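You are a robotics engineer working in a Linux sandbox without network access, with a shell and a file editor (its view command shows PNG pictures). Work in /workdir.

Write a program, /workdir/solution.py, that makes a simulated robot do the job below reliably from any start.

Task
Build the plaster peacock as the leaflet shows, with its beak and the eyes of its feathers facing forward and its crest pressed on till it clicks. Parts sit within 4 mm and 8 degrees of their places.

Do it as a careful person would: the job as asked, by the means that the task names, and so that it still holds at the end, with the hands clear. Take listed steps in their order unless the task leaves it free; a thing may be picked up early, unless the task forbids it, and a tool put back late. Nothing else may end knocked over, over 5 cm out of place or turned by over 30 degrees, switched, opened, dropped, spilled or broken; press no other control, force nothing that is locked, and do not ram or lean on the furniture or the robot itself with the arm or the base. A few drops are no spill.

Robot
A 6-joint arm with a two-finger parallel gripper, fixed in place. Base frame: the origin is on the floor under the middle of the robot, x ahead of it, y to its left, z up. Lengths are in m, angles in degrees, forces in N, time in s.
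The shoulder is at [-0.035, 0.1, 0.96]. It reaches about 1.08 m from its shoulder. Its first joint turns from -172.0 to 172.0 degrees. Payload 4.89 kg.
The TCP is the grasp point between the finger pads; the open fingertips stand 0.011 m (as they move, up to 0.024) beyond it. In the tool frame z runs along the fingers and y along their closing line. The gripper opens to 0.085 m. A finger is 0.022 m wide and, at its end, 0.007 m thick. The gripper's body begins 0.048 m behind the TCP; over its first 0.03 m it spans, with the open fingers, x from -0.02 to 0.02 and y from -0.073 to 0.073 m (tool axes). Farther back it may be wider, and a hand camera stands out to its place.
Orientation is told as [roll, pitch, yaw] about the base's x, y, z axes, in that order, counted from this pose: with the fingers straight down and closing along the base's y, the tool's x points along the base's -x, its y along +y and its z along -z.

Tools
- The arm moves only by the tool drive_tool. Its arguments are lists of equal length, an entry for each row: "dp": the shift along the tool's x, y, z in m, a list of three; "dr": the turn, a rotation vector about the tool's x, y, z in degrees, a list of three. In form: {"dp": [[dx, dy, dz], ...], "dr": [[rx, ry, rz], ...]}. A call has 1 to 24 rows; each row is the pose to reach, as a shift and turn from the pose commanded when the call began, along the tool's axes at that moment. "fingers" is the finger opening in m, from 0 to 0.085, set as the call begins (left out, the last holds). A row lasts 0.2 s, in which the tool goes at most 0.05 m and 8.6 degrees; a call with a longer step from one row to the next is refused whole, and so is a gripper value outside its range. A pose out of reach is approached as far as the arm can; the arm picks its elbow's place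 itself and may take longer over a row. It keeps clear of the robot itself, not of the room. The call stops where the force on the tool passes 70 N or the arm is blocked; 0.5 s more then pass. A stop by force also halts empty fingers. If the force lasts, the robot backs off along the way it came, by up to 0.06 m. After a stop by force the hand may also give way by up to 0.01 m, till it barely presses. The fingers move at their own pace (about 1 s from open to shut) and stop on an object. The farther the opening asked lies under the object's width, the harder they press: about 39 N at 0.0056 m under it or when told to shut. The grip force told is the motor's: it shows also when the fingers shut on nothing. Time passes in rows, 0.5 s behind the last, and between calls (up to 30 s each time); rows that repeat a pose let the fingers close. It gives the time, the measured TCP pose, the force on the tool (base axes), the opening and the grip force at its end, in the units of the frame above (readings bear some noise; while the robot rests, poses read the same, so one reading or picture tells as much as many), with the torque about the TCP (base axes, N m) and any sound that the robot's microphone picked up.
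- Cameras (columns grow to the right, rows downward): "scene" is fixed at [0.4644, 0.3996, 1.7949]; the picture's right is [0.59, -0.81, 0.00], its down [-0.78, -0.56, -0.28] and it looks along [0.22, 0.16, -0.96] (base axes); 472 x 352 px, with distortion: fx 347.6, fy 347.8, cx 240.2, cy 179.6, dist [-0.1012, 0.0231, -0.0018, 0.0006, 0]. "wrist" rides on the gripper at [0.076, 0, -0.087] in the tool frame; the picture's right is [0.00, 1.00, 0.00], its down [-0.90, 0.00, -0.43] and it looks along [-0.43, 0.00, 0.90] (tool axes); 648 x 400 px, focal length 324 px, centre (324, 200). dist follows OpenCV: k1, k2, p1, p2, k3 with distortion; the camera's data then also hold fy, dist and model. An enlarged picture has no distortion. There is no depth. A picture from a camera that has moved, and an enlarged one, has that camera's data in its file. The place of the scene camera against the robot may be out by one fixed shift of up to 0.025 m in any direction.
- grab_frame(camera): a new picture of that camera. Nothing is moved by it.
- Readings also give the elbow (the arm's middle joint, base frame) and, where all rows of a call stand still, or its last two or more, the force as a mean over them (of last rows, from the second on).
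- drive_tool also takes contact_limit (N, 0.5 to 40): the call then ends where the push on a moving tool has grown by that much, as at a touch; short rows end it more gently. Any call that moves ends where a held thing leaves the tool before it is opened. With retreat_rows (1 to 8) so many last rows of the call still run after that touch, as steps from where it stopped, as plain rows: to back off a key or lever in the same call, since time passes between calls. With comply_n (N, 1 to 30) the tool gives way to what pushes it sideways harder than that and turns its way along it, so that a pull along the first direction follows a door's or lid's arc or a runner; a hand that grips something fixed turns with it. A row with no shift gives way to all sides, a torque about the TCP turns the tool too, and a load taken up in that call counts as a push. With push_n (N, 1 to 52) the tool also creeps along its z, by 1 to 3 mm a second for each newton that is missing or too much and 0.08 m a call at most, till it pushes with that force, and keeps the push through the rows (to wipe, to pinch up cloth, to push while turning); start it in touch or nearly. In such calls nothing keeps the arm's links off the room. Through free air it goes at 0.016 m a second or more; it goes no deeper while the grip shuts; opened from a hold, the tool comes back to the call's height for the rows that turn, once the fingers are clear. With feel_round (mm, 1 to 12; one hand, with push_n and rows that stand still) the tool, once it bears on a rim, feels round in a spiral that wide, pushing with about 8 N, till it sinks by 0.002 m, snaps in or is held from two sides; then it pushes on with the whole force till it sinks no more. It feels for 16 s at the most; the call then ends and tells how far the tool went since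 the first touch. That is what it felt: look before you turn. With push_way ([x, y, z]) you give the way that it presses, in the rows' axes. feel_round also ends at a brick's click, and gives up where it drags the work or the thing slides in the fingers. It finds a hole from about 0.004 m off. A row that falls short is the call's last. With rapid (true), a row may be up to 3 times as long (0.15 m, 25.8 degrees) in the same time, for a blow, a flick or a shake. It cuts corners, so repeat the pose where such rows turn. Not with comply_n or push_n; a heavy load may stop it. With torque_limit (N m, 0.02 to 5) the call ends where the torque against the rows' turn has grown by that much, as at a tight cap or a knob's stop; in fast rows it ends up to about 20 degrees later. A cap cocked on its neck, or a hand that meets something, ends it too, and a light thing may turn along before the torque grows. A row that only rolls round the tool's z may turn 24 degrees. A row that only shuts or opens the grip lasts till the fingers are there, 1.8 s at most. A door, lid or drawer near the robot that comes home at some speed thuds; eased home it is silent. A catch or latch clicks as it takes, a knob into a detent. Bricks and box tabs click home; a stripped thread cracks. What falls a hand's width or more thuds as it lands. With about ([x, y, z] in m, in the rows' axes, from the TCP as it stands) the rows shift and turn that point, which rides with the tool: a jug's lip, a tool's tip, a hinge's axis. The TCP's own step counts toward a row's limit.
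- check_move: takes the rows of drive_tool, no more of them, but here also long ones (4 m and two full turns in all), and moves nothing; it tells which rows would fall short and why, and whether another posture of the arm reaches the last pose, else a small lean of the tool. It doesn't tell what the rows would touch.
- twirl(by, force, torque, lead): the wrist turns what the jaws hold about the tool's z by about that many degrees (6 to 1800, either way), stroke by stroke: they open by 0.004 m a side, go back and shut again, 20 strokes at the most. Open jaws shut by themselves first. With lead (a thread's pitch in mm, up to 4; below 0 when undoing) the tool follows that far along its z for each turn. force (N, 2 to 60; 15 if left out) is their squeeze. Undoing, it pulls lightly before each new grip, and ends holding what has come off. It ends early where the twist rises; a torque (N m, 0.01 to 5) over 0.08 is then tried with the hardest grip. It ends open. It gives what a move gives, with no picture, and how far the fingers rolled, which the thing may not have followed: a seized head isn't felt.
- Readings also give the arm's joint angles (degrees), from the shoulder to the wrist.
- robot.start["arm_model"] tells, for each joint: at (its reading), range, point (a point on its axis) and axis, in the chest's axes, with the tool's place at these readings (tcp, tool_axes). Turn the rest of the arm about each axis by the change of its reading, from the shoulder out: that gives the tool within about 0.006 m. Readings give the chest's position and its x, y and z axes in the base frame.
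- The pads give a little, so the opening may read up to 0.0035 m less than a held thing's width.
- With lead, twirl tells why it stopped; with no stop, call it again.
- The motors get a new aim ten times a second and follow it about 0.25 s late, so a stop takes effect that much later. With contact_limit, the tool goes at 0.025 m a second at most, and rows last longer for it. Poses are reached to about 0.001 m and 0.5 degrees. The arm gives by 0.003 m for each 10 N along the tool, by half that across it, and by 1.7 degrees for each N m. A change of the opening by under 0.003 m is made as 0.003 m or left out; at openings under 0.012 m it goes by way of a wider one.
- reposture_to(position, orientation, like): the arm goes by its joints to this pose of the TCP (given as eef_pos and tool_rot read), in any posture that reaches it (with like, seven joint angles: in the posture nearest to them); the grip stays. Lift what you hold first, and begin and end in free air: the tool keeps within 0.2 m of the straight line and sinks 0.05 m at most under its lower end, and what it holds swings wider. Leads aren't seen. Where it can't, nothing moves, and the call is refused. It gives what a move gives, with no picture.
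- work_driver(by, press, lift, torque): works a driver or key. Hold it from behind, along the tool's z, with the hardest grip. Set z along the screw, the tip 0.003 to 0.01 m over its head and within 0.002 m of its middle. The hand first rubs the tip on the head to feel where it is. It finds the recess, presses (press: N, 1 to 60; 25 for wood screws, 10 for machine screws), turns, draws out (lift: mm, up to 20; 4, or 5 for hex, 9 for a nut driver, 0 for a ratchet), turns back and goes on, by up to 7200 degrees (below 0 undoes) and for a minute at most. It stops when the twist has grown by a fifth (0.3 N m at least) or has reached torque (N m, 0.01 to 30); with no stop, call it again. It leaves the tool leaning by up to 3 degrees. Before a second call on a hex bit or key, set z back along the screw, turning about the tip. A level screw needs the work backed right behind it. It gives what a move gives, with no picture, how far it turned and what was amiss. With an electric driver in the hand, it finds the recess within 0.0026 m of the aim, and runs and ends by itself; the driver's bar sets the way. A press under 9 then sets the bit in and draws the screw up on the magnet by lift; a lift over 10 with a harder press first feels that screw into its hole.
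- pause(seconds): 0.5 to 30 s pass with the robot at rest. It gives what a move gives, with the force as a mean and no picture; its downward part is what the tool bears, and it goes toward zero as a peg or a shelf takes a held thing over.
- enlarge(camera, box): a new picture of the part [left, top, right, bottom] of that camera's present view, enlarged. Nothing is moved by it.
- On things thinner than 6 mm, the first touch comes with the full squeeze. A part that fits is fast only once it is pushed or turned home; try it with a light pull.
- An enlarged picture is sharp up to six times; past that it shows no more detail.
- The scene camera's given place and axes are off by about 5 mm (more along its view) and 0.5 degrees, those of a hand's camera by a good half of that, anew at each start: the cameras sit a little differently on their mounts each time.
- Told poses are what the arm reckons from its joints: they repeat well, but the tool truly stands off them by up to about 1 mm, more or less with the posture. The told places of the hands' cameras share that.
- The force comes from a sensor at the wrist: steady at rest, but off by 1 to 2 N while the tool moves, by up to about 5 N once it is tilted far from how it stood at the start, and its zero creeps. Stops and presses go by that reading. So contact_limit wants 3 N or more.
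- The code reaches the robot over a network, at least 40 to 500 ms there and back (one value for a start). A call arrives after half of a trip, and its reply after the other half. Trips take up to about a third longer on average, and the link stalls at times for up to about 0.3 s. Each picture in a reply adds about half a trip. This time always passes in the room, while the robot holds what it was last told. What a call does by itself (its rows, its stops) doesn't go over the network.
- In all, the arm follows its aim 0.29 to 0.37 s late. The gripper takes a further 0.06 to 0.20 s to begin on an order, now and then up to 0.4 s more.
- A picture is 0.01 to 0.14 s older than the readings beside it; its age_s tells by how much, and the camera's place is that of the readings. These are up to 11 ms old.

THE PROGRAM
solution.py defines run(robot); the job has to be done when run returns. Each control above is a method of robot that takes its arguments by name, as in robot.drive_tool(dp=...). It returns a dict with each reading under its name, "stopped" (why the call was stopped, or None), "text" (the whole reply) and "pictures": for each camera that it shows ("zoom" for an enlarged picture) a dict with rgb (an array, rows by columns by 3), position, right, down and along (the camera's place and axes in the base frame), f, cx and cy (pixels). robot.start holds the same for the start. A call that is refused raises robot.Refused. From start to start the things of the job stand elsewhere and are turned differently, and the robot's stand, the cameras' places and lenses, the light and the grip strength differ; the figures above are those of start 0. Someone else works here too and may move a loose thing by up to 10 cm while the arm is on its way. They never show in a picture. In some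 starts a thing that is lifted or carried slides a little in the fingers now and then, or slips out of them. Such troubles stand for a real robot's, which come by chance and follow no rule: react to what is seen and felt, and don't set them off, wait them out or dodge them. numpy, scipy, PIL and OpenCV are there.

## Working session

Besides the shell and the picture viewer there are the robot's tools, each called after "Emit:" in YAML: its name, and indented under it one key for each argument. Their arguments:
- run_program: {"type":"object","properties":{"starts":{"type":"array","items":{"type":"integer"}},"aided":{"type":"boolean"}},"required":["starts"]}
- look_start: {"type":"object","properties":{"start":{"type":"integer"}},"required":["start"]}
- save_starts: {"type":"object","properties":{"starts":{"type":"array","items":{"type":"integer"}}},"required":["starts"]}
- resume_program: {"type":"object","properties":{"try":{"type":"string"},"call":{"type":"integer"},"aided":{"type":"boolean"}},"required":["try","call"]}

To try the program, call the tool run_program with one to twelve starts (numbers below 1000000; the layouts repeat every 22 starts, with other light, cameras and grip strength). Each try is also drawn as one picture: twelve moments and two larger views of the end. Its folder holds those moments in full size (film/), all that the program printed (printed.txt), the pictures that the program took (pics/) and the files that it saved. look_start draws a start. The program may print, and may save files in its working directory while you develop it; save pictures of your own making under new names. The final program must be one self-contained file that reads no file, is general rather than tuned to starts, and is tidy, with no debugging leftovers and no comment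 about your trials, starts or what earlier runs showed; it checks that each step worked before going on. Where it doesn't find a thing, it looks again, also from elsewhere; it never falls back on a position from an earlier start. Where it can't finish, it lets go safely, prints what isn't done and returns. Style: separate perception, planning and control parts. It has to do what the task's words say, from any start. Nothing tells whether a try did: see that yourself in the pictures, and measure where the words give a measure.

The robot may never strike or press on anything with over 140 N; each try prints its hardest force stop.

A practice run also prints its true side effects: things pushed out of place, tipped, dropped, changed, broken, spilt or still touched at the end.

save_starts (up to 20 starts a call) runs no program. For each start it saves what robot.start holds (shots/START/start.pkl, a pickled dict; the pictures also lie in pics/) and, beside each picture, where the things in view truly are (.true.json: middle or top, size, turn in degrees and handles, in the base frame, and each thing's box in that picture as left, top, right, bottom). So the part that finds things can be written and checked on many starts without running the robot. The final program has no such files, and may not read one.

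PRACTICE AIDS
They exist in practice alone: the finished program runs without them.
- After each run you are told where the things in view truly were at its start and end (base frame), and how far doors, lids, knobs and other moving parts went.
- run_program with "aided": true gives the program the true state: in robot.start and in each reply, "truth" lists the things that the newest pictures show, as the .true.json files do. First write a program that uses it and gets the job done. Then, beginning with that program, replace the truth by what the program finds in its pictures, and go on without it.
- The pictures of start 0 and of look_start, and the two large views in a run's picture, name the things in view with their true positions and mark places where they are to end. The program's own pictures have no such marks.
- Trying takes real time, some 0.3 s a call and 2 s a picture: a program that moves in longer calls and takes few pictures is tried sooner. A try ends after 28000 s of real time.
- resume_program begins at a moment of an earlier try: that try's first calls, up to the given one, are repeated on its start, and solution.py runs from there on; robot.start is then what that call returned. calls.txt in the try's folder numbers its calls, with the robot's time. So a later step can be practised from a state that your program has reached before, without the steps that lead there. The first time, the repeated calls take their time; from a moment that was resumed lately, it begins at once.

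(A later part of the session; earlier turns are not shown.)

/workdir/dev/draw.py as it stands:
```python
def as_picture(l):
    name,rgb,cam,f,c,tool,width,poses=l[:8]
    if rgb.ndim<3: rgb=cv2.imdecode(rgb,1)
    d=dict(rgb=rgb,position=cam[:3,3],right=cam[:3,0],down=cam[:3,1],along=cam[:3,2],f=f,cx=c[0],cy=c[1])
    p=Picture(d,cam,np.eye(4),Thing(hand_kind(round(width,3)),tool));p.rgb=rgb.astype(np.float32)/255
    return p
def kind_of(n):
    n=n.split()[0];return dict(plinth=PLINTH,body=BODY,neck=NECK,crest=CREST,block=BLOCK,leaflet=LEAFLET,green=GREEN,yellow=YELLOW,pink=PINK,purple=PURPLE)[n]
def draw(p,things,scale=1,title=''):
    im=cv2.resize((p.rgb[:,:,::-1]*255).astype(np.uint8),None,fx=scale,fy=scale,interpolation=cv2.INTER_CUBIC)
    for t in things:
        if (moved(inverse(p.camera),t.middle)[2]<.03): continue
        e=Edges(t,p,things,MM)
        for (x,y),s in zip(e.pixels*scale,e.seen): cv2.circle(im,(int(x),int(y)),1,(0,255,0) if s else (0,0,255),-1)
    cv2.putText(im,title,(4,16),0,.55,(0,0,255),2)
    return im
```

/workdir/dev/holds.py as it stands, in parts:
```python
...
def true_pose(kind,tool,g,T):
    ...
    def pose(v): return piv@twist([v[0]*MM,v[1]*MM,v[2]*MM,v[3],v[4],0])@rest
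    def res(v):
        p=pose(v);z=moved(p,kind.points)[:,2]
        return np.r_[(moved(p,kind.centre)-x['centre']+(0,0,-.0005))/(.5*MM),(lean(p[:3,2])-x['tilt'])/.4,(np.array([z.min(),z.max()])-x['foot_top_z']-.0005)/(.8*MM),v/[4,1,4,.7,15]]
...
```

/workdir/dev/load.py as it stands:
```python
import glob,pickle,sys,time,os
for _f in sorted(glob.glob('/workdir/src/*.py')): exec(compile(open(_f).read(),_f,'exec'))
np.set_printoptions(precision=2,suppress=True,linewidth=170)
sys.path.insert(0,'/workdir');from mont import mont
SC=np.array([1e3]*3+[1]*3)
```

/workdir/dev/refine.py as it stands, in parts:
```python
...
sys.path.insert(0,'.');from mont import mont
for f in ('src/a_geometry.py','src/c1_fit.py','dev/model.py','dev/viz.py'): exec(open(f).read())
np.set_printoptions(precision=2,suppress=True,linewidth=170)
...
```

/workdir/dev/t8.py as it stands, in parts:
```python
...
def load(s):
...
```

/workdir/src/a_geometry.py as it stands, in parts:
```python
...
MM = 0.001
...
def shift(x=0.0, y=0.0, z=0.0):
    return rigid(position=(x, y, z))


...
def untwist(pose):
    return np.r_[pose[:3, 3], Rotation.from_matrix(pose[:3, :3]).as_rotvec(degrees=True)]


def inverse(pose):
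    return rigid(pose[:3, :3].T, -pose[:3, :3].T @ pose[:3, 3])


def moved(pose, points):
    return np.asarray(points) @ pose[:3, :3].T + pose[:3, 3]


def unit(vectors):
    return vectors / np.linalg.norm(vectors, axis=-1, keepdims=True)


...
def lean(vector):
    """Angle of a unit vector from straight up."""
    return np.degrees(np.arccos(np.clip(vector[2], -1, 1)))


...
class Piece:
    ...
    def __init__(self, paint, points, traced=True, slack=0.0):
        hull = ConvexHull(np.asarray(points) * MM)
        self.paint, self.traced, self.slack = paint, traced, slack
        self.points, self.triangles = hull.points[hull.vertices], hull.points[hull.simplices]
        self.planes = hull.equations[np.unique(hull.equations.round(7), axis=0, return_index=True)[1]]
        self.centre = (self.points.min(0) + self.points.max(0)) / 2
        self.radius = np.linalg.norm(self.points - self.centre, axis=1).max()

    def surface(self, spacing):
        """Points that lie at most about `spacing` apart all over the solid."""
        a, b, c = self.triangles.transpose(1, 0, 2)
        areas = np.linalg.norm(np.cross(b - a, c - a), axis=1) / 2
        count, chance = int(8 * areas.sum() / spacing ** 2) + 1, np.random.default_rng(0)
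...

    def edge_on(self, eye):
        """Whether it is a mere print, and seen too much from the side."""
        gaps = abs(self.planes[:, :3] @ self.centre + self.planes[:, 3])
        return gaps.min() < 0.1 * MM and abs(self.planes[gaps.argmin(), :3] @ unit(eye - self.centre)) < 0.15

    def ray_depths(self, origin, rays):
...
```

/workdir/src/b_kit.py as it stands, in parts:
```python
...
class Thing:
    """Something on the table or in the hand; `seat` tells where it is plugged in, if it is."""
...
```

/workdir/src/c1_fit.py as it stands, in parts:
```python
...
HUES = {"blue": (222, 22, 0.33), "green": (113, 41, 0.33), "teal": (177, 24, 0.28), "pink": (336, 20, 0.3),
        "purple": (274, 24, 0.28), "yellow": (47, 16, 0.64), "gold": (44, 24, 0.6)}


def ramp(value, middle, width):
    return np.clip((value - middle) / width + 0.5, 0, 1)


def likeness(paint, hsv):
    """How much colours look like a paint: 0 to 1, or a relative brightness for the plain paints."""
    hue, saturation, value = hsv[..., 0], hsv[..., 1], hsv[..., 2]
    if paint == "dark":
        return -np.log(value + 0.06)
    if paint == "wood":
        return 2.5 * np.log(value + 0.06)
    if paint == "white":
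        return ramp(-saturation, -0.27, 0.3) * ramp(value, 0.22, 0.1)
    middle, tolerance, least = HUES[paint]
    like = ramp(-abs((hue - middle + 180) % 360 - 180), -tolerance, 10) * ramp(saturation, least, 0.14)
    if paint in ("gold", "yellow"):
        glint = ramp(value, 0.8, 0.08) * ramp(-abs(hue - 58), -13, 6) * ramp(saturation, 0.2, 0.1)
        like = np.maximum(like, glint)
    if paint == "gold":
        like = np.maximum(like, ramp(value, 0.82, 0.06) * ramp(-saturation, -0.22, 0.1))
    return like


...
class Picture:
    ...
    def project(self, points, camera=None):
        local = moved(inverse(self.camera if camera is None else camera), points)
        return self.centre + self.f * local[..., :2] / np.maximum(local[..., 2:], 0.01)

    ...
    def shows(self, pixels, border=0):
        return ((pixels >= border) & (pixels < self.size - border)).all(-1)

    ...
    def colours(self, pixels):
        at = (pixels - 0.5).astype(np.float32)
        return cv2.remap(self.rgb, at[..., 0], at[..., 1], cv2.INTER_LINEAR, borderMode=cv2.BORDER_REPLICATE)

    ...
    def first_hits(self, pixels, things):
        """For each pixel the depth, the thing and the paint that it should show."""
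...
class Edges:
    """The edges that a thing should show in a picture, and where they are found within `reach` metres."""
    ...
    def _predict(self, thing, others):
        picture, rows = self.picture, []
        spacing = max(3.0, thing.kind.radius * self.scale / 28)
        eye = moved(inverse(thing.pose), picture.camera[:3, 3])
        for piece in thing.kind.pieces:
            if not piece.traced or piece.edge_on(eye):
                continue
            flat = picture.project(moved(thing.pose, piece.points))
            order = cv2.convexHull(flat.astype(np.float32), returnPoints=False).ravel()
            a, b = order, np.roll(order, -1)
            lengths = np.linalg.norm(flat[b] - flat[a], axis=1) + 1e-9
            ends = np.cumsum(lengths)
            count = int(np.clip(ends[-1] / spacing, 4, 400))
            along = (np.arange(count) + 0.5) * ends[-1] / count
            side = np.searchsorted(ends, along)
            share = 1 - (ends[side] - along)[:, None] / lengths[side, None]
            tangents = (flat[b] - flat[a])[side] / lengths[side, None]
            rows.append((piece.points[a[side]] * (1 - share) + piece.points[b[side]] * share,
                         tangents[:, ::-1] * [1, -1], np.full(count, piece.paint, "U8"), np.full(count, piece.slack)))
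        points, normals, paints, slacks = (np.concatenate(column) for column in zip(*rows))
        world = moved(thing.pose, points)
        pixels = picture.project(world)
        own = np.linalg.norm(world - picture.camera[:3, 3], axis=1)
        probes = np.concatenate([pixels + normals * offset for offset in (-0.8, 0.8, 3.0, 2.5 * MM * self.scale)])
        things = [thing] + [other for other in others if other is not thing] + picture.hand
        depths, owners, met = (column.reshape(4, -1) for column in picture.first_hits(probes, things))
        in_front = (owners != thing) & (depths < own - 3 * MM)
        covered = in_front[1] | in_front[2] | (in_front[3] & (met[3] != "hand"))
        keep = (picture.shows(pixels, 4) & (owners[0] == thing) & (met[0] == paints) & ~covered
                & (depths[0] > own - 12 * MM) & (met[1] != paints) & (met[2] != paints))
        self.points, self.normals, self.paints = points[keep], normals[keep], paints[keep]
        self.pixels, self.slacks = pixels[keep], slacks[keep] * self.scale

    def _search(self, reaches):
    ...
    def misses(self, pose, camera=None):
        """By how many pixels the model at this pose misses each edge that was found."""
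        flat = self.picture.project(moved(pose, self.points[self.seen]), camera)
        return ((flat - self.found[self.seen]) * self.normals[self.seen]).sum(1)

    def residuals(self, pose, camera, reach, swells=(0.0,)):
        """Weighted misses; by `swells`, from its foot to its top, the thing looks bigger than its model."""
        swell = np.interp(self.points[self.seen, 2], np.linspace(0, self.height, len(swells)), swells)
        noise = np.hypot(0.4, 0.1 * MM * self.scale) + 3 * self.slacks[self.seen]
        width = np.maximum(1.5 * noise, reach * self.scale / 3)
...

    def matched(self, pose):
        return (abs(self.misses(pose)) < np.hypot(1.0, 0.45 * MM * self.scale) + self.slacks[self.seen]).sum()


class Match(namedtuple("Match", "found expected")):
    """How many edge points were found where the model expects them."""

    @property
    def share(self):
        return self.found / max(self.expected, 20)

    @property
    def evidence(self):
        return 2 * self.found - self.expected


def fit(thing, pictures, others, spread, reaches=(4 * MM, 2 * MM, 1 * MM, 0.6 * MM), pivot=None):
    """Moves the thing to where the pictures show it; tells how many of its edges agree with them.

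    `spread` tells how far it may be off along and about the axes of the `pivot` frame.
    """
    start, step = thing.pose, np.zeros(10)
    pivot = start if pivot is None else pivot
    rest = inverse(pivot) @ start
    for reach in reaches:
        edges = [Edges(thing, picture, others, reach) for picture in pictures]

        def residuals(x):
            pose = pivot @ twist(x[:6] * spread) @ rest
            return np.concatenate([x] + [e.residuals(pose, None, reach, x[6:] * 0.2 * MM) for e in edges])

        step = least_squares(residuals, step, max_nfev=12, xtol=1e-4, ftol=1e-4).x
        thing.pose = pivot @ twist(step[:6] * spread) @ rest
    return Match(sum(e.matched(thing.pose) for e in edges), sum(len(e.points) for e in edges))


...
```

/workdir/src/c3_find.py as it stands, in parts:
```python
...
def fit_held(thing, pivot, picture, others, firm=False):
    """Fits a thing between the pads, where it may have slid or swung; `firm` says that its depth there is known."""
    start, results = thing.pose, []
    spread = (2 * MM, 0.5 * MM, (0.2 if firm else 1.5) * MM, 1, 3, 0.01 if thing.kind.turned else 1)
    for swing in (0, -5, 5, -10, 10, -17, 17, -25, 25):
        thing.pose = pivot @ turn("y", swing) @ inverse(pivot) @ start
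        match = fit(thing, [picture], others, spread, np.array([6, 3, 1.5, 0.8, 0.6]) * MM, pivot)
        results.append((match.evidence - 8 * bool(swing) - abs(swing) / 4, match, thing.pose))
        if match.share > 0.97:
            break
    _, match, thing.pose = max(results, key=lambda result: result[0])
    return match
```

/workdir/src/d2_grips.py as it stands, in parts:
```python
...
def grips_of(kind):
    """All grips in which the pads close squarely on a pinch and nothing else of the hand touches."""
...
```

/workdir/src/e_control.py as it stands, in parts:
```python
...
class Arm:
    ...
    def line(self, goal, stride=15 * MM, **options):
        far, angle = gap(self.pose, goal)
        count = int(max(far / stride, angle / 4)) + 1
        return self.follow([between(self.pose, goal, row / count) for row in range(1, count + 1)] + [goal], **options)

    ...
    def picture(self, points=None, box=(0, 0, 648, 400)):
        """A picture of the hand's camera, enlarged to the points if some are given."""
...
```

```bash
cd /workdir && cat > dev/t20.py <<'E'
# replays in-hand fits; prints lateral / axial tip errors
exec(open('/workdir/dev/load.py').read());exec(open('/workdir/dev/draw.py').read())
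from multiprocessing import Pool
if os.path.exists('/tmp/var.py') and 'v' in sys.argv: exec(open('/tmp/var.py').read())
def others_of(l,k):
    things=[Thing(kind_of(a),b) for a,b in l[7]]
    t=min((t for t in things if t.kind is k),key=lambda t:np.linalg.norm(t.middle-l[5][:3,3]))
    return [o for o in things if o is not t]
def one(a):
    run,(n,gi,P)=a;k=kind_of(n);g=grips_of(k)[gi];tool_in=g.tool;out=[]
    for i,l,tp,firm,v in P:
        if abs(v[1])>20 or abs(v[2])>20: break
        p=as_picture(l);t=Thing(k,l[5]@inverse(tool_in))
        if firm: t.pose=t.pose@shift(z=(inverse(t.pose)@tp)[2,3])
        m=fit_held(t,l[5]@g.touch,p,others_of(l,k)+[t],firm)
        tool_in=inverse(t.pose)@l[5]
        e=untwist(inverse(tp)@t.pose)*SC
        out.append((i,l[0],firm,m.share,e))
    return run,n,lean(-g.tool[:3,2]),g.touch[2,3]*1e3,out
A=[(f[10:-4],h) for f in sorted(glob.glob('holds/*.pkl')) for h in pickle.load(open(f,'rb'))]
with Pool(2) as Pl: R=Pl.map(one,A,1)
for name in ('feather','body','neck','crest'):
    E=np.array([np.r_[o[4],o[3]] for r in R if name in r[1] for o in r[4] if o[1]=='aim'])
    print(name,len(E),'mean',E.mean(0),'sd',E.std(0),'|x|>2:',(abs(E[:,0])>2).sum(),'|x|>3:',(abs(E[:,0])>3).sum(),'minshare %.2f'%min(o[3] for r in R if name in r[1] for o in r[4]))
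for run,n,ang,spot,out in R:
    if 'a' in sys.argv or any(abs(o[4][0])>2.2 and o[1]=='aim' for o in out): print(run,n[:6],'%.0f/%.0f'%(ang,spot),' '.join('%d%s(%.1f %.1f %.0f)'%(o[0],'!'*o[2],o[4][0],o[4][2],o[4][4]) for o in out))
E
time python dev/t20.py
```

```text
feather 71 mean [ 1.44 -0.33  0.54  0.12 -1.05 -0.38  0.87] sd [6.65 0.85 1.55 0.54 4.64 0.78 0.07] |x|>2: 43 |x|>3: 35 minshare 0.65
body 5 mean [ 0.65 -1.97  1.   -0.85 -0.73  0.22  0.86] sd [0.62 0.4  0.24 1.1  0.73 0.24 0.05] |x|>2: 0 |x|>3: 0 minshare 0.78
neck 4 mean [ 0.4  -0.33  1.79  0.85 -0.32  1.4   0.81] sd [0.85 0.64 0.39 0.44 0.6  1.82 0.08] |x|>2: 0 |x|>3: 0 minshare 0.69
crest 4 mean [ 0.38 -0.08  0.24  1.53 -0.39 -0.02  0.8 ] sd [0.3  0.28 1.   2.8  0.25 0.04 0.1 ] |x|>2: 0 |x|>3: 0 minshare 0.71
start3 green  10/0 24(1.1 0.5 -1) 26(-3.3 1.3 2) 27(-3.4 1.6 2)
start3 green  20/12 31(0.2 0.2 1) 33(4.4 1.3 -3) 34(4.6 1.0 -3)
start3 yellow 0/0 38(1.1 1.6 0) 40(2.8 0.6 -1) 41(2.4 0.7 -1)
start3 yellow 0/0 45(0.6 0.1 0) 47(-1.9 0.8 2) 48(-2.8 0.6 2)
start6 green  10/0 25(1.0 1.7 -0) 27(3.7 3.1 -3) 28(4.1 3.6 -3)
start6 green  0/0 32(1.3 -1.5 -0) 34(-3.8 0.2 3) 35(-3.5 0.8 3)
start6 yellow 0/0 39(-0.7 -0.3 -0) 41(1.4 1.0 -2) 42(2.4 0.5 -2)
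start110 green  20/0 27(-3.3 -0.7 2) 29(4.1 1.4 -3) 30(4.2 1.4 -2)
start110 green  20/0 34(1.4 -1.7 -1) 37(-3.0 -0.4 1) 38(-3.6 -0.8 1)
start110 yellow 10/12 49(-0.2 1.9 -0) 51(2.5 2.3 -3) 52(2.5 1.6 -3)
start110 purple 10/12 72(4.8 2.3 -4) 74(-2.1 1.5 1) 75(-3.3 0.9 2)
start111 green  10/0 52(-0.9 1.8 1) 54(2.8 3.4 -3) 55(3.6 3.5 -4)
start111 green  40/0 66(-0.0 -0.5 0) 70(-4.0 0.6 3) 71(-4.8 0.9 4)
start111 yellow 20/12 83(0.7 -1.4 -1) 86(-1.9 0.5 2) 87(-3.0 0.3 3)
start118 green  0/12 39(0.7 -0.0 -0) 41(1.3 -3.2 -1) 42(1.2 -4.4 -0) 43!(9.8 0.8 -8) 62(6.7 -1.5 -5) 63(1.6 -2.5 -2) 64!(9.7 0.6 -8) 84(0.6 -3.4 -1) 85(1.2 -4.9 -0) 86!(6.4 0.6 -6) 107(1.4 -3.0 -2) 108(9.3 -1.7 -7) 109!(9.9 1.3 -8) 128(8.1 -0.2 -7) 129(0.9 -2.1 -2) 130!(-0.3 0.0 -2)
start118 green  40/12 136(-17.1 -3.9 9) 138(4.0 0.3 -7) 140(2.9 -1.2 -6) 141(9.6 0.7 -10) 142!(9.6 0.9 -9)
start118 yellow 20/12 154(-2.7 -0.7 2) 156(2.9 0.2 -2) 157(6.3 -0.1 -4)
start118 pink f 0/0 162(1.1 -1.3 -0) 164(5.2 0.1 -3) 165(7.3 1.7 -6) 166!(-0.1 0.5 0)
start118 purple 10/12 178(0.8 -0.6 0) 180(-0.2 -1.9 1) 182(-0.1 -1.4 0) 183(-15.7 3.4 11) 184!(-18.3 3.9 13) 187(-15.3 2.1 9) 188(-14.1 0.8 8) 189!(-20.7 3.0 12)
start124 green  30/0 33(-4.7 -0.8 2) 35(3.8 0.4 -4) 36(4.8 0.2 -5)
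start124 green  0/12 65(0.4 -0.0 0) 67(1.1 -1.3 0) 68(2.9 -1.8 -0)
start124 green  30/12 72(0.3 -0.6 2) 75(-3.4 0.0 5) 76(-3.5 -0.6 4)
start124 yellow 0/0 81(1.4 -1.3 -1) 84(-2.3 0.0 2) 85(-3.0 0.5 2)
start124 yellow 10/0 89(1.0 -1.3 -0) 91(0.4 -0.3 0) 92(-2.8 -0.4 2)
start124 yellow 10/0 96(-0.2 -0.5 0) 98(5.0 0.3 -4) 99(17.7 1.6 -12)
start124 purple 20/0 130(1.3 -1.8 -0) 133(5.1 -1.0 -2) 134(7.0 -1.0 -3) 135!(10.3 0.3 -6) 148(8.2 -0.3 -5) 149(9.4 0.3 -5) 150!(8.2 0.5 -5) 163(9.4 0.1 -5) 164(8.8 0.6 -5) 165!(8.9 0.5 -6) 178(6.2 0.3 -4) 179(8.8 0.3 -5) 180!(15.8 1.7 -10) 182(8.7 0.8 -6) 183(0.4 -0.2 -2)
real	1m3.023s
user	1m58.950s
sys	0m0.584s
```

```bash
cd /workdir && sed -i 's/z=moved(p,kind.points)\[:,2\]/z=moved(p,kind.corners)[:,2]/; s/-x\[.foot_top_z.\]-.0005)\/(.8\*MM)/-x["foot_top_z"]-.0005)\/(1.5*MM)/' dev/holds.py && python dev/holds.py 020_start3 020_start6 022_start110 022_start111 022_start118 022_start124 | cut -c1-150 | awk 'NR%2==0' | head -24; python dev/t20.py
```

```text
start3 green  ang 20 spot 12 31(-1 1 -1) 33(-0 -0 -0) 34(-0 -0 -1)
start3 yellow ang 0 spot 0 45(1 -1 -1) 47(1 -0 -1) 48(1 -0 -2)
start3 pink f ang 10 spot 0 61(-1 3 0) 63(-4 7 2) 64(-3 7 1)
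start3 body ang 20 spot 10 76(-0 1 1) 78(-0 2 -1) 79(-1 1 1)
start3 crest ang 0 spot 17 90(-0 0 -1) 92(-0 -0 0) 93(0 0 0) 138(-0 -47 1) 182(4 -46 7) 184(4 -46 7)
start6 green  ang 0 spot 0 32(2 -1 -1) 34(2 -1 -1) 35(2 -0 -1)
start6 yellow ang 0 spot 0 46(1 -1 -2) 48(2 -1 -2) 49(1 -1 -2)
start6 pink f ang 10 spot 0 63(-1 6 1) 65(-1 6 1) 66(-1 6 1)
start6 body ang 20 spot 10 79(-0 2 0) 81(-1 2 1) 82(-1 2 0)
start6 crest ang 0 spot 17 94(1 -0 1) 96(1 0 0) 97(1 0 0) 162(8 -38 10) 164(8 -39 11)
start110 green  ang 20 spot 0 34(-1 -2 -1) 37(-3 1 -2) 38(-3 2 -2)
start110 yellow ang 10 spot 12 49(-1 2 0) 51(-3 3 0) 52(-2 2 1)
start110 pink f ang 0 spot 0 64(1 -0 -0) 66(1 2 -1) 67(1 2 -0)
start110 body ang 20 spot 10 79(-2 1 0) 81(-0 -0 0) 82(-0 1 0) 83!(-0 0 -1)
start110 crest ang 10 spot 20 96(1 -0 1) 98(0 -0 -1) 99(0 -0 0)
start111 green  ang 10 spot 0 59(-1 3 0) 61(-1 3 -0) 62(-1 2 -0)
start111 yellow ang 0 spot 0 75(1 0 -1) 78(1 -0 -1) 79(1 -0 -1)
start111 pink f ang 0 spot 0 92(-1 -0 -1) 94(0 -0 -1) 95(1 -0 -1)
start111 purple ang 10 spot 12 109(-1 1 1) 111(-0 1 -1) 112(-1 2 0)
start111 neck ang 0 spot 4 124(0 0 0) 127(-0 -1 1) 128(1 -1 -0)
start118 green  ang 20 spot 12 24(-1 0 0) 27(-1 0 1) 28(1 -0 -3)
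start118 green  ang 0 spot 12 39(1 -2 -1) 41(0 -2 -1) 42(0 -1 -1) 43!(-0 -1 -1) 62(0 -2 -1) 63(0 -1 -1) 64!(0 -1 -1) 84(-0 -2 -1) 85(0 -1 -1) 86!(-0 -
start118 yellow ang 0 spot 0 147(1 -1 -1) 149(1 -1 -0) 150(1 -1 -0)
start118 pink f ang 0 spot 0 162(-0 -0 1) 164(0 -1 0) 165(-0 -1 1) 166!(0 -0 1)
feather 71 mean [ 1.25 -0.35  0.28  0.1  -0.91 -0.36  0.87] sd [6.07 0.7  1.67 0.28 4.09 0.68 0.07] |x|>2: 27 |x|>3: 24 minshare 0.65
body 5 mean [ 0.66 -1.87  1.01 -0.64 -0.75  0.21  0.86] sd [0.63 0.39 0.26 1.14 0.74 0.24 0.05] |x|>2: 0 |x|>3: 0 minshare 0.78
neck 4 mean [ 0.38 -0.38  1.79  0.78 -0.3   1.4   0.81] sd [0.83 0.65 0.37 0.36 0.57 1.81 0.08] |x|>2: 0 |x|>3: 0 minshare 0.69
crest 4 mean [ 0.37 -0.08  0.26  1.53 -0.39 -0.02  0.8 ] sd [0.3  0.28 1.02 2.79 0.25 0.03 0.1 ] |x|>2: 0 |x|>3: 0 minshare 0.71
start110 purple 10/12 72(4.8 2.3 -4) 74(-2.1 1.6 1) 75(-3.3 1.0 2)
start118 green  30/0 32(6.3 -6.2 -3) 34(2.8 -1.9 -1) 35(2.7 -0.8 -1)
start118 green  0/12 39(0.7 -0.0 -0) 41(1.3 -3.2 -1) 42(1.2 -4.2 -0) 43!(0.2 0.1 -3) 62(7.9 -0.2 -7) 63(5.0 -0.9 -4) 64!(6.5 0.4 -5) 84(0.7 -3.2 -1) 85(1.2 -4.8 -0) 86!(4.3 0.4 -5) 107(1.5 -3.0 -2) 108(1.7 -5.2 -1) 109!(5.2 0.4 -5) 128(1.0 -2.7 -2) 129(1.5 -4.1 -1) 130!(6.4 0.4 -5)
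start118 green  40/12 136(-17.1 -4.0 9) 138(-0.3 -0.3 -4) 140(-1.4 -1.6 -3) 141(5.6 -0.1 -7) 142!(5.7 0.1 -6)
start118 yellow 20/12 154(-2.7 -0.6 2) 156(0.0 -0.2 0) 157(3.8 -0.6 -2)
start118 pink f 0/0 162(1.1 -1.3 -0) 164(6.1 0.1 -4) 165(8.1 1.9 -6) 166!(6.4 0.8 -5)
start118 purple 10/12 178(0.8 -0.7 0) 180(-0.3 -1.9 1) 182(-0.1 -1.3 0) 183(-15.7 3.4 11) 184!(-19.7 4.1 14) 187(-14.8 1.6 9) 188(-14.4 0.7 8) 189!(-21.1 3.2 13)
start124 green  0/12 65(0.4 -0.0 0) 67(1.1 -1.4 0) 68(2.9 -1.8 -0)
start124 yellow 10/0 89(1.0 -1.2 -0) 91(0.4 -0.3 0) 92(-2.8 -0.4 2)
start124 yellow 10/0 96(-0.2 -0.4 0) 98(2.5 0.0 -1) 99(15.3 0.7 -9)
start124 purple 20/0 130(1.3 -1.9 -0) 133(5.1 -1.1 -2) 134(7.0 -1.1 -3) 135!(10.3 0.3 -6) 148(8.6 -0.2 -5) 149(9.5 0.4 -5) 150!(8.7 0.5 -5) 163(9.2 0.2 -5) 164(8.6 0.6 -5) 165!(8.5 0.5 -5) 178(8.6 0.7 -5) 179(9.9 0.5 -6) 180!(15.5 1.8 -10) 182(9.0 0.7 -6) 183(0.4 -0.3 -2)
```

```bash
cd /workdir && cat > dev/t21.py <<'E'
exec(open('/workdir/dev/load.py').read());exec(open('/workdir/dev/draw.py').read())
ims=[]
for a in sys.argv[1:]:
    run,ii=a.split(':');H=pickle.load(open(glob.glob(f'holds/*start{run}.pkl')[0],'rb'))
    for i in map(int,ii.split(',')):
        n,(_,l,tp,_,_)=next((h[0],p) for h in H for p in h[2] if p[0]==i);k=kind_of(n);p=as_picture(l);t=Thing(k,tp)
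        things=[Thing(kind_of(a),b) for a,b in l[7]];things.remove(min((t for t in things if t.kind is k),key=lambda t:np.linalg.norm(t.middle-l[5][:3,3])))
        e=Edges(t,p,things,4*MM);S=2
        im=cv2.resize((p.rgb[:,:,::-1]**.7*255).astype(np.uint8),None,fx=S,fy=S,interpolation=cv2.INTER_CUBIC)
        for (x,y),(u,v),s in zip(e.pixels*S,e.found*S,e.seen):
            cv2.circle(im,(int(x),int(y)),1,(0,255,255) if s else (0,0,255),-1)
            if s: cv2.line(im,(int(x),int(y)),(int(u),int(v)),(255,255,255))
        c=int(p.project(t.middle)[0]*S);im=im[:,c-90:c+90].copy();cv2.putText(im,f'{run} {i}',(4,16),0,.55,(0,0,255),2);ims.append(im)
cv2.imwrite('m0.png',np.hstack(ims))
E
python dev/t21.py 118:42,165,183,141 124:99,134,68 110:75 111:62 3:64
```

```text
(no output)
```

View /workdir/m0.png

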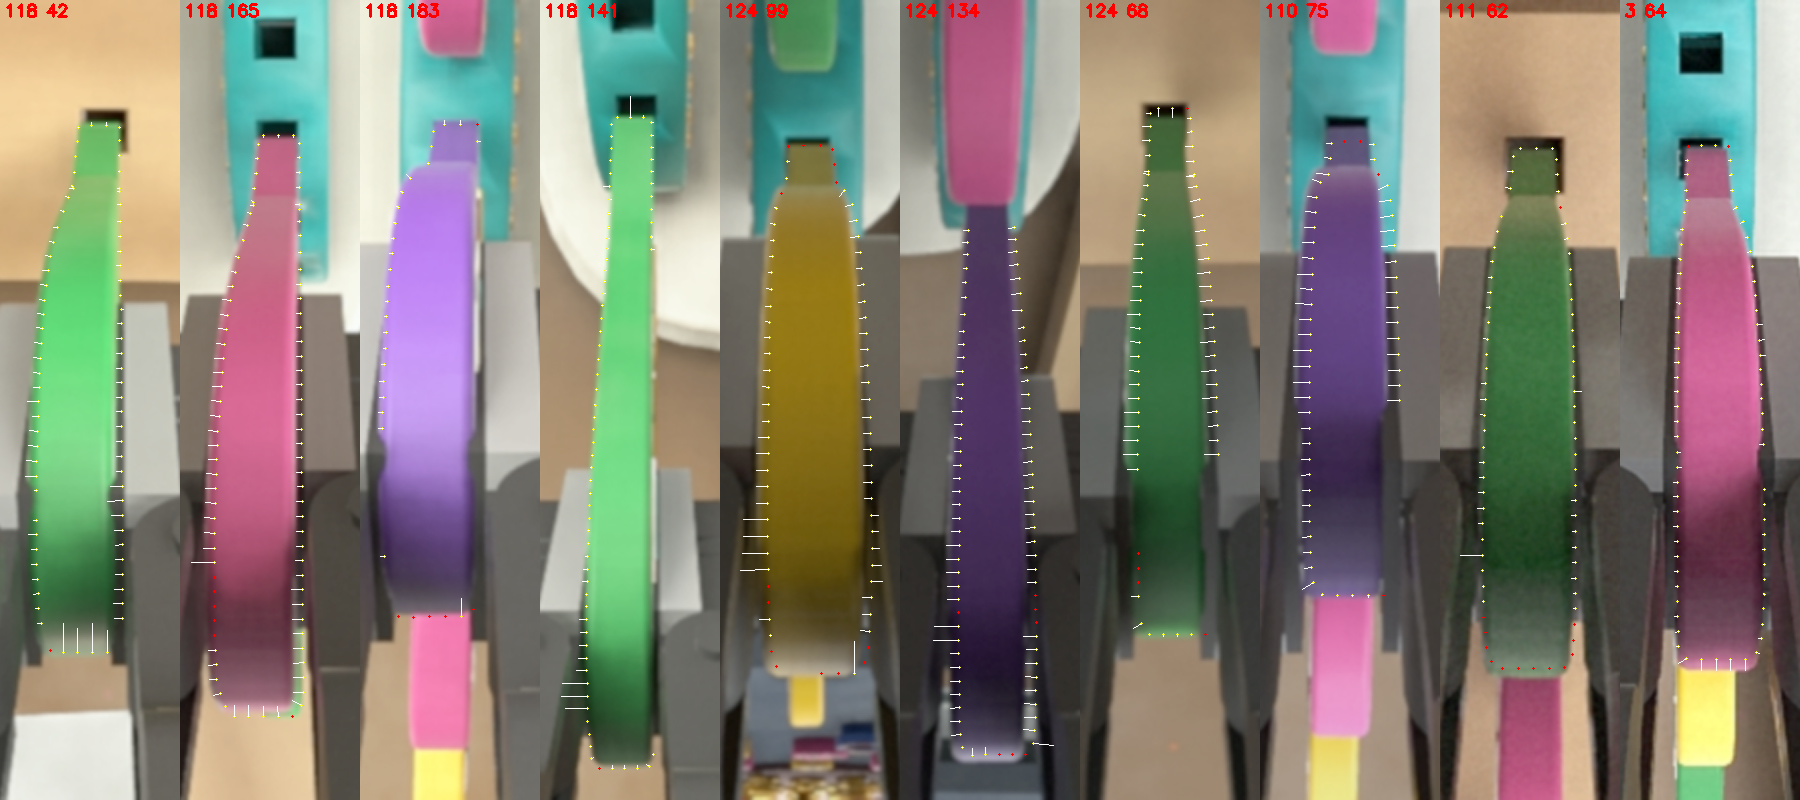

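```bash
cd /workdir && cat > dev/t22.py <<'E'
exec(open('/workdir/dev/load.py').read());exec(open('/workdir/dev/draw.py').read())
S={}
for f in sorted(glob.glob('holds/*.pkl')):
  for n,gi,P in pickle.load(open(f,'rb')):
    k=kind_of(n)
    if k.name!='feather': continue
    for i,l,tp,firm,v in P[:4]:
        if l[0]!='aim': continue
        p=as_picture(l);eye=moved(inverse(tp),p.camera[:3,3]);pt=moved(tp,[(np.sign(eye[0])*.004,0,.008)])
        if p.first_hits(p.project(pt),[Thing(kind_of(a),b) for a,b in l[7] if kind_of(a) is not k]+[Thing(k,tp)])[2][0]!=k.paint: continue
        c=p.colours(p.project(pt)[None]);h=cv2.cvtColor(c,cv2.COLOR_RGB2HSV)[0,0]
        S.setdefault(k.paint,[]).append('%.0f/%.2f/%.2f'%tuple(h))
for k in S: print(k,' '.join(sorted(S[k],key=lambda s:float(s.split('/')[0]))))
E
python dev/t22.py
```

```text
green 85/0.53/0.25 87/0.54/0.27 104/0.53/0.26 113/0.57/0.33 116/0.58/0.59 117/0.57/0.64 128/0.58/0.74 129/0.59/0.28 129/0.68/0.56 130/0.48/0.30 131/0.69/0.43 131/0.64/0.54 133/0.65/0.61 134/0.61/0.72 134/0.74/0.42 136/0.72/0.48 136/0.70/0.53 136/0.73/0.49
yellow 43/0.90/0.57 46/0.82/0.81 47/0.85/0.71 47/0.63/0.49 47/0.85/0.84 47/0.98/0.80 48/0.82/0.67 48/0.84/0.65 51/0.71/0.99 52/0.71/0.97 52/0.61/0.35 54/0.63/1.00 59/0.51/0.97
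pink 328/0.59/1.00 329/0.59/0.80 331/0.61/0.96 331/0.62/0.80 332/0.53/0.94 333/0.41/0.40 334/0.62/0.97 335/0.53/0.53 337/0.53/0.45 338/0.58/0.55 341/0.59/0.43 341/0.60/0.73 342/0.60/0.67 342/0.57/0.69
purple 255/0.35/0.35 256/0.39/0.34 259/0.54/0.60 263/0.51/0.54 265/0.48/0.69
```

```bash
cd /workdir && cat > /tmp/q.py <<'E'
exec(open('/workdir/dev/load.py').read());exec(open('/workdir/dev/draw.py').read())
for run,i in (('110',75),('124',99),('124',68),('118',141),('124',134)):
    H=pickle.load(open(glob.glob(f'holds/*start{run}.pkl')[0],'rb'))
    n,(_,l,tp,_,_)=next((h[0],p) for h in H for p in h[2] if p[0]==i);p=as_picture(l)
    eye=moved(inverse(tp),p.camera[:3,3]);px=p.project(moved(tp,(np.sign(eye[0])*.004,0,0)))
    c=p.colours((px+np.c_[np.zeros(13),np.arange(4,-22,-2)])[None]);h=cv2.cvtColor(c,cv2.COLOR_RGB2HSV)[0]
    print(run,i,' '.join('%.0f/%.2f/%.2f'%tuple(x) for x in h))
E
python /tmp/q.py
```

```text
110 75 256/0.39/0.34 258/0.38/0.34 257/0.38/0.34 252/0.38/0.33 250/0.36/0.33 251/0.34/0.29 245/0.42/0.11 197/0.94/0.03 183/0.69/0.20 182/0.60/0.48 182/0.63/0.53 181/0.62/0.54 182/0.62/0.56
124 99 53/0.60/0.34 53/0.57/0.34 56/0.58/0.21 141/0.67/0.09 177/0.67/0.33 178/0.65/0.50 178/0.70/0.49 177/0.71/0.48 177/0.72/0.46 177/0.72/0.45 176/0.72/0.43 177/0.74/0.40 176/0.74/0.38
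124 68 93/0.66/0.10 55/1.00/0.02 24/0.80/0.04 35/0.47/0.27 35/0.41/0.56 35/0.43/0.59 35/0.44/0.58 36/0.44/0.58 35/0.44/0.57 34/0.44/0.56 34/0.44/0.57 34/0.44/0.57 34/0.44/0.57
118 141 130/0.62/0.71 130/0.59/0.70 130/0.60/0.47 133/0.83/0.12 148/0.65/0.05 144/0.57/0.04 153/0.83/0.03 167/0.90/0.12 171/0.71/0.39 172/0.74/0.49 172/0.74/0.51 171/0.74/0.52 171/0.74/0.52
124 134 335/0.61/0.61 335/0.61/0.62 335/0.61/0.62 335/0.62/0.62 335/0.62/0.62 336/0.62/0.62 335/0.62/0.62 335/0.62/0.62 335/0.62/0.62 335/0.62/0.62 335/0.62/0.62 335/0.62/0.62 335/0.63/0.62
```

```bash
cd /workdir && cat dev/sub.py; cp -r src /tmp/src_022; python - <<'E'
def sub(f,a,b):
    s=open(f).read(); assert s.count(a)==1,(f,a,s.count(a)); open(f,'w').write(s.replace(a,b))
f='src/c1_fit.py'
sub(f,'"purple": (274, 24, 0.28)','"purple": (269, 29, 0.26)')
sub(f,'''ramp(saturation, least, 0.14)
    if paint in''','''ramp(saturation, least, 0.14)
    like *= ramp(value, 0.07, 0.04)
    if paint == "yellow":
        like = np.maximum(like, ramp(-abs(hue - 60), -15, 6) * ramp(saturation, 0.45, 0.1) * ramp(value, 0.15, 0.1))
    if paint in''')
sub('src/a_geometry.py','''    def edge_on(self, eye):
        """Whether it is a mere print, and seen too much from the side."""
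        gaps = abs(self.planes[:, :3] @ self.centre + self.planes[:, 3])
        return gaps.min() < 0.1 * MM and abs(self.planes[gaps.argmin(), :3] @ unit(eye - self.centre)) < 0.15
''','''    def edge_on(self, eye):
        """Whether it is flat and seen from the side."""
        limit = 0.15 if self.printed else 0.3
        return self.thickness < 0.2 * self.radius and abs(self.across @ unit(eye - self.centre)) < limit
''')
sub('src/a_geometry.py','''axis=1).max()

    def surface''','''axis=1).max()
        gaps = abs(self.planes[:, :3] @ self.centre + self.planes[:, 3])
        self.across, self.thickness = self.planes[gaps.argmin(), :3], 2 * gaps.min()
        self.printed = self.thickness < 0.2 * MM

    def surface''')
sub(f,'''            if not piece.traced or piece.edge_on(eye):
''','''            if not piece.traced or (piece.printed and piece.edge_on(eye)):
''')
sub(f,'''            tangents = (flat[b] - flat[a])[side] / lengths[side, None]
            rows.append((piece.points[a[side]] * (1 - share) + piece.points[b[side]] * share,
                         tangents[:, ::-1] * [1, -1], np.full(count, piece.paint, "U8"), np.full(count, piece.slack)))
''','''            normals = ((flat[b] - flat[a])[side] / lengths[side, None])[:, ::-1] * [1, -1]
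            row = (piece.points[a[side]] * (1 - share) + piece.points[b[side]] * share, normals,
                   np.full(count, piece.paint, "U8"), np.full(count, piece.slack))
            if piece.edge_on(eye):  # Its rounded ends fade into glare.
                faces = picture.project(moved(thing.pose, [piece.centre, piece.centre + piece.across * MM]))
                row = [column[abs(normals @ unit(faces[1] - faces[0])) > 0.97] for column in row]
            rows.append(row)
''')
sub(f,'''        keep = (picture.shows(pixels, 4) & (owners[0] == thing) & (met[0] == paints) & ~covered
                & (depths[0] > own - 12 * MM) & (met[1] != paints) & (met[2] != paints))
''','''        keep = (picture.shows(pixels, 4) & (owners[0] == thing) & (met[0] == paints) & ~covered
                & (met[1] != paints) & (met[2] != paints))
''')
sub(f,'''    def matched(self, pose):
        return (abs(self.misses(pose)) < np.hypot(1.0, 0.45 * MM * self.scale) + self.slacks[self.seen]).sum()
''','''    def counts(self, pose):
        """The numbers of a Match."""
        matched = abs(self.misses(pose)) < np.hypot(1.0, 0.45 * MM * self.scale) + self.slacks[self.seen]
        return matched.sum(), len(self.points), (matched & (self.points[self.seen, 2] < 0.1 * MM)).sum()
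''')
sub(f,'''class Match(namedtuple("Match", "found expected")):
    """How many edge points were found where the model expects them."""
''','''class Match(namedtuple("Match", "found expected at_foot")):
    """How many edge points were found where the model expects them, and how many of these lie at its lower end."""
''')
sub(f,'''    return Match(sum(e.matched(thing.pose) for e in edges), sum(len(e.points) for e in edges))
''','''    return Match(*np.sum([e.counts(thing.pose) for e in edges], axis=0))
''')
sub(f,'x[6:] * 0.2 * MM)','x[6:] * SWELL)')
sub(f,'def ramp(','SWELL = 0.2 * MM\n\n\ndef ramp(')
f='src/c3_find.py'
sub(f,'''        results.append((match.evidence - 8 * bool(swing) - abs(swing) / 4, match, thing.pose))
        if match.share > 0.97:
            break
''','''        tip = thing.kind.name == "feather" and match.at_foot >= 2
        results.append((match.share + 0.5 * tip - 0.15 * bool(swing) - abs(swing) / 200, match, thing.pose))
        if match.share + 0.2 * tip > 0.9:
            break
''')
E
sed -i 's/^SWELL = 0.2 \* MM$/SWELL = 0.2 * MM/' src/c1_fit.py; python dev/t20.py; echo "SWELL=0.6*MM" > /tmp/var.py; python dev/t20.py v
```

```text
def sub(f,*pairs):
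    s=open(f).read()
    for a,b in pairs:
        assert a in s,(f,a)
        s=s.replace(a,b)
    open(f,'w').write(s)
feather 71 mean [ 0.96 -0.35  0.02  0.09 -0.57 -0.22  0.9 ] sd [3.14 0.59 1.29 0.24 1.83 0.7  0.06] |x|>2: 18 |x|>3: 12 minshare 0.73
body 5 mean [ 0.65 -1.89  1.02 -0.64 -0.73  0.17  0.86] sd [0.62 0.38 0.26 1.14 0.74 0.24 0.05] |x|>2: 0 |x|>3: 0 minshare 0.79
neck 4 mean [ 0.37 -0.39  1.83  0.8  -0.3   1.42  0.8 ] sd [0.83 0.64 0.39 0.36 0.57 1.79 0.09] |x|>2: 0 |x|>3: 0 minshare 0.68
crest 4 mean [ 0.37 -0.11  0.24  2.11 -0.39 -0.02  0.79] sd [0.31 0.32 1.01 2.2  0.2  0.03 0.11] |x|>2: 0 |x|>3: 0 minshare 0.66
start6 purple 10/12 71(10.0 2.2 -7) 74(10.0 1.4 -6) 75(10.3 0.7 -6)
start110 purple 10/12 72(-0.8 2.4 0) 74(-2.3 2.6 2) 75(-3.5 2.7 2)
start118 green  20/12 24(4.0 0.7 -2) 27(1.1 0.8 -0) 28(-3.3 1.3 4)
start118 green  30/0 32(1.9 -1.0 1) 34(1.8 -0.8 0) 35(2.5 -0.8 -0)
start118 green  0/12 39(1.4 -1.8 -0) 41(0.2 -1.1 1) 42(-0.1 -1.1 1) 43!(0.1 -0.0 -1) 62(-0.3 -2.2 0) 63(1.0 -1.0 -0) 64!(-2.5 0.0 2) 84(0.1 -1.7 0) 85(0.2 -1.8 0) 86!(-1.3 -0.0 0) 107(0.6 -0.7 -1) 108(0.3 -1.5 -0) 109!(-0.3 -0.0 0) 128(-0.1 -0.3 -0) 129(-0.1 0.4 -0) 130!(-0.3 -0.0 0)
start118 green  40/12 136(-13.3 -1.2 7) 138(-3.0 -3.0 -2) 140(-2.8 -3.1 -1) 141(-2.8 -3.4 -2) 142!(-1.3 -1.2 -1)
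start118 purple 10/12 178(0.7 -1.1 0) 180(-0.1 -0.7 1) 182(1.9 -0.7 -1) 183(0.4 -0.9 0) 184!(-0.2 0.1 1) 187(-0.9 0.4 -0) 188(-3.6 -1.0 2) 189!(-1.0 0.2 1)
start124 green  0/12 65(0.2 0.4 1) 67(0.7 -0.7 1) 68(2.8 -1.4 -0)
start124 yellow 10/0 89(1.1 -1.3 -0) 91(1.3 -1.7 -1) 92(-2.3 -1.6 1)
start124 purple 20/0 130(0.7 -0.9 0) 133(5.2 -1.3 -2) 134(8.0 -0.7 -3) 135!(9.7 0.4 -5) 148(5.5 0.2 -2) 149(8.3 0.8 -4) 150!(7.2 0.4 -4) 163(7.8 0.2 -4) 164(8.2 0.9 -4) 165!(7.7 0.5 -4) 178(5.7 0.8 -3) 179(8.3 0.5 -5) 180!(9.2 0.7 -5) 182(1.0 -0.8 -1) 183(1.3 -1.7 -2)
feather 71 mean [ 1.44 -0.41 -0.09  0.04 -0.96 -0.16  0.88] sd [5.2  0.49 1.73 0.21 2.76 0.93 0.07] |x|>2: 17 |x|>3: 12 minshare 0.64
body 5 mean [ 0.61 -2.62  1.28 -0.78 -0.71  0.25  0.78] sd [0.62 0.51 0.33 1.07 0.72 0.29 0.1 ] |x|>2: 0 |x|>3: 0 minshare 0.65
neck 4 mean [ 0.36 -0.48  2.21  1.02 -0.28  1.4   0.79] sd [0.81 0.75 0.72 0.28 0.55 1.79 0.09] |x|>2: 0 |x|>3: 0 minshare 0.66
crest 4 mean [ 0.37  0.3   0.2   2.96 -0.37 -0.02  0.76] sd [0.3  0.49 0.48 2.72 0.23 0.03 0.15] |x|>2: 0 |x|>3: 0 minshare 0.53
start110 yellow 10/0 42(0.3 -3.1 -1) 44(2.6 -5.4 -2) 45(2.6 -4.6 -3)
start110 purple 10/12 72(-0.8 2.1 -0) 74(-2.2 1.8 1) 75(-3.3 1.8 2)
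start118 green  20/12 24(0.3 0.1 -1) 27(1.5 0.4 -2) 28(-2.7 0.4 2)
start118 green  30/0 32(2.5 -1.7 0) 34(2.6 -1.8 -0) 35(3.4 -1.7 -1)
start118 green  40/12 136(-12.7 -0.8 6) 138(-2.7 -2.8 -2) 140(-2.6 -2.9 -2) 141(-2.5 -3.2 -2) 142!(-2.6 -1.1 -1)
start118 purple 10/12 178(0.7 -1.0 0) 180(0.0 -0.4 1) 182(2.0 -0.2 -1) 183(0.6 -0.3 0) 184!(0.6 0.0 1) 187(-0.3 0.2 -1) 188(-7.6 -0.6 4) 189!(-6.1 0.3 3)
start124 green  0/12 65(0.2 0.5 0) 67(0.6 -0.2 -1) 68(2.5 0.3 -1)
start124 purple 20/0 130(0.9 -1.1 0) 133(5.4 -1.7 -2) 134(8.0 -1.1 -3) 135!(9.2 0.3 -4) 148(5.5 0.1 -2) 149(10.3 1.2 -5) 150!(12.9 1.0 -6) 163(7.9 0.0 -3) 164(11.1 1.0 -5) 165!(15.9 1.7 -8) 178(17.8 2.7 -9) 179(22.1 3.4 -12) 180!(24.3 5.1 -14) 182(0.7 -0.3 -0) 183(1.5 -2.1 -2)
```

```bash
cd /workdir && python - <<'E'
def sub(f,a,b):
    s=open(f).read(); assert s.count(a)==1,(f,a,s.count(a)); open(f,'w').write(s.replace(a,b))
f='src/c1_fit.py'
sub(f,'''            if piece.edge_on(eye):  # Its rounded ends fade into glare.
                faces = picture.project(moved(thing.pose, [piece.centre, piece.centre + piece.across * MM]))
                row = [column[abs(normals @ unit(faces[1] - faces[0])) > 0.97] for column in row]
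            rows.append(row)
''','''            if piece.edge_on(eye):  # The rounded ends of a blade fade into glare.
                faces = picture.project(moved(thing.pose, [piece.centre, piece.centre + piece.across * MM]))
                self.across, sideways = thing.pose[:3, :3] @ piece.across, unit(faces[1] - faces[0])
                row = [column[abs(normals @ sideways) > 0.97] for column in row]
            rows.append(row)
''')
sub(f,'''        picture, rows = self.picture, []
''','''        picture, rows = self.picture, []
        self.across, sideways = np.zeros(3), np.zeros(2)
''')
sub(f,'''        self.pixels, self.slacks = pixels[keep], slacks[keep] * self.scale
''','''        self.pixels, self.slacks, self.places = pixels[keep], slacks[keep] * self.scale, world[keep]
        self.flanks = abs(self.normals @ sideways) > 0.7
''')
sub(f,'''        """By how many pixels the model at this pose misses each edge that was found."""
        flat = self.picture.project(moved(pose, self.points[self.seen]), camera)
        return ((flat - self.found[self.seen]) * self.normals[self.seen]).sum(1)
''','''        """By how many pixels the model at this pose misses each edge that was found.

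        The flanks of a blade that is seen edge-on tell only of shifts across it.
        """
        shifts = moved(pose, self.points) - self.places
        shifts[self.flanks] = np.outer(shifts[self.flanks] @ self.across, self.across)
        return ((self.picture.project(self.places + shifts, camera) - self.found) * self.normals).sum(1)[self.seen]
''')
sub(f,'x[6:] * SWELL)','x[6:] * 0.2 * MM)')
sub(f,'SWELL = 0.2 * MM\n\n\n','')
E
python dev/t20.py; python dev/t21.py 6:71,74 118:136,138,188,28,35 124:133,92,68
```

```text
feather 71 mean [-0.11 -0.38  0.24  0.05  0.08 -0.14  0.9 ] sd [2.02 0.53 1.75 0.22 1.24 0.81 0.07] |x|>2: 11 |x|>3: 5 minshare 0.67
body 5 mean [ 0.64 -1.91  1.03 -0.64 -0.71  0.13  0.86] sd [0.62 0.4  0.26 1.14 0.72 0.23 0.04] |x|>2: 0 |x|>3: 0 minshare 0.80
neck 4 mean [ 0.36 -0.39  1.83  0.79 -0.29  1.39  0.8 ] sd [0.84 0.63 0.43 0.37 0.59 1.77 0.08] |x|>2: 0 |x|>3: 0 minshare 0.68
crest 4 mean [ 0.37 -0.09  0.26  2.13 -0.38 -0.03  0.8 ] sd [0.31 0.32 0.99 2.22 0.19 0.03 0.1 ] |x|>2: 0 |x|>3: 0 minshare 0.70
start3 pink f 10/0 61(-0.3 3.4 -0) 63(-1.9 7.6 -1) 64(-2.2 7.5 -0)
start110 purple 10/12 72(-0.9 2.6 0) 74(-2.4 2.7 1) 75(-3.5 2.8 1)
start118 green  20/12 24(-0.6 -0.1 -0) 27(1.6 0.2 -2) 28(-2.6 0.2 2)
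start118 green  30/0 32(3.2 -2.5 0) 34(3.0 -2.3 0) 35(3.3 -1.7 0)
start118 green  0/12 39(1.4 -1.7 -0) 41(0.4 -1.5 0) 42(-0.1 -1.0 0) 43!(0.1 0.0 -0) 62(-1.1 -0.3 1) 63(0.3 0.3 0) 64!(7.7 0.3 -5) 84(-0.4 -0.5 -1) 85(-0.4 -0.3 -0) 86!(-1.3 0.0 -0) 107(0.2 0.1 -1) 108(0.1 -0.4 -1) 109!(-0.4 0.0 -1) 128(-0.4 0.4 -1) 129(-0.3 0.8 -0) 130!(-0.4 -0.0 -1)
start118 green  40/12 136(-14.1 -1.9 7) 138(-3.4 -3.5 -2) 140(-2.9 -3.3 -3) 141(-3.0 -3.8 -3) 142!(-0.2 -0.4 -4)
start118 purple 10/12 178(0.6 -1.1 0) 180(-0.0 -0.7 1) 182(2.0 -0.4 -1) 183(0.5 -0.6 0) 184!(-0.1 0.0 1) 187(-1.0 0.1 -1) 188(-8.4 -0.2 3) 189!(-7.8 0.5 4)
start124 yellow 10/0 89(0.7 -0.9 1) 91(0.9 -1.2 1) 92(-2.3 -1.6 2)
start124 purple 20/0 130(0.6 -0.8 1) 133(2.0 -1.2 0) 134(1.4 -1.3 1) 135!(1.1 -0.0 1) 148(1.1 -0.3 1) 149(1.8 0.3 0) 150!(0.9 -0.0 1) 163(2.2 -0.1 0) 164(1.2 0.5 1) 165!(1.3 -0.0 1) 178(1.9 0.7 0) 179(2.3 0.5 0) 180!(2.1 -0.0 -0) 182(0.5 -0.1 1) 183(0.2 -0.2 1)
```

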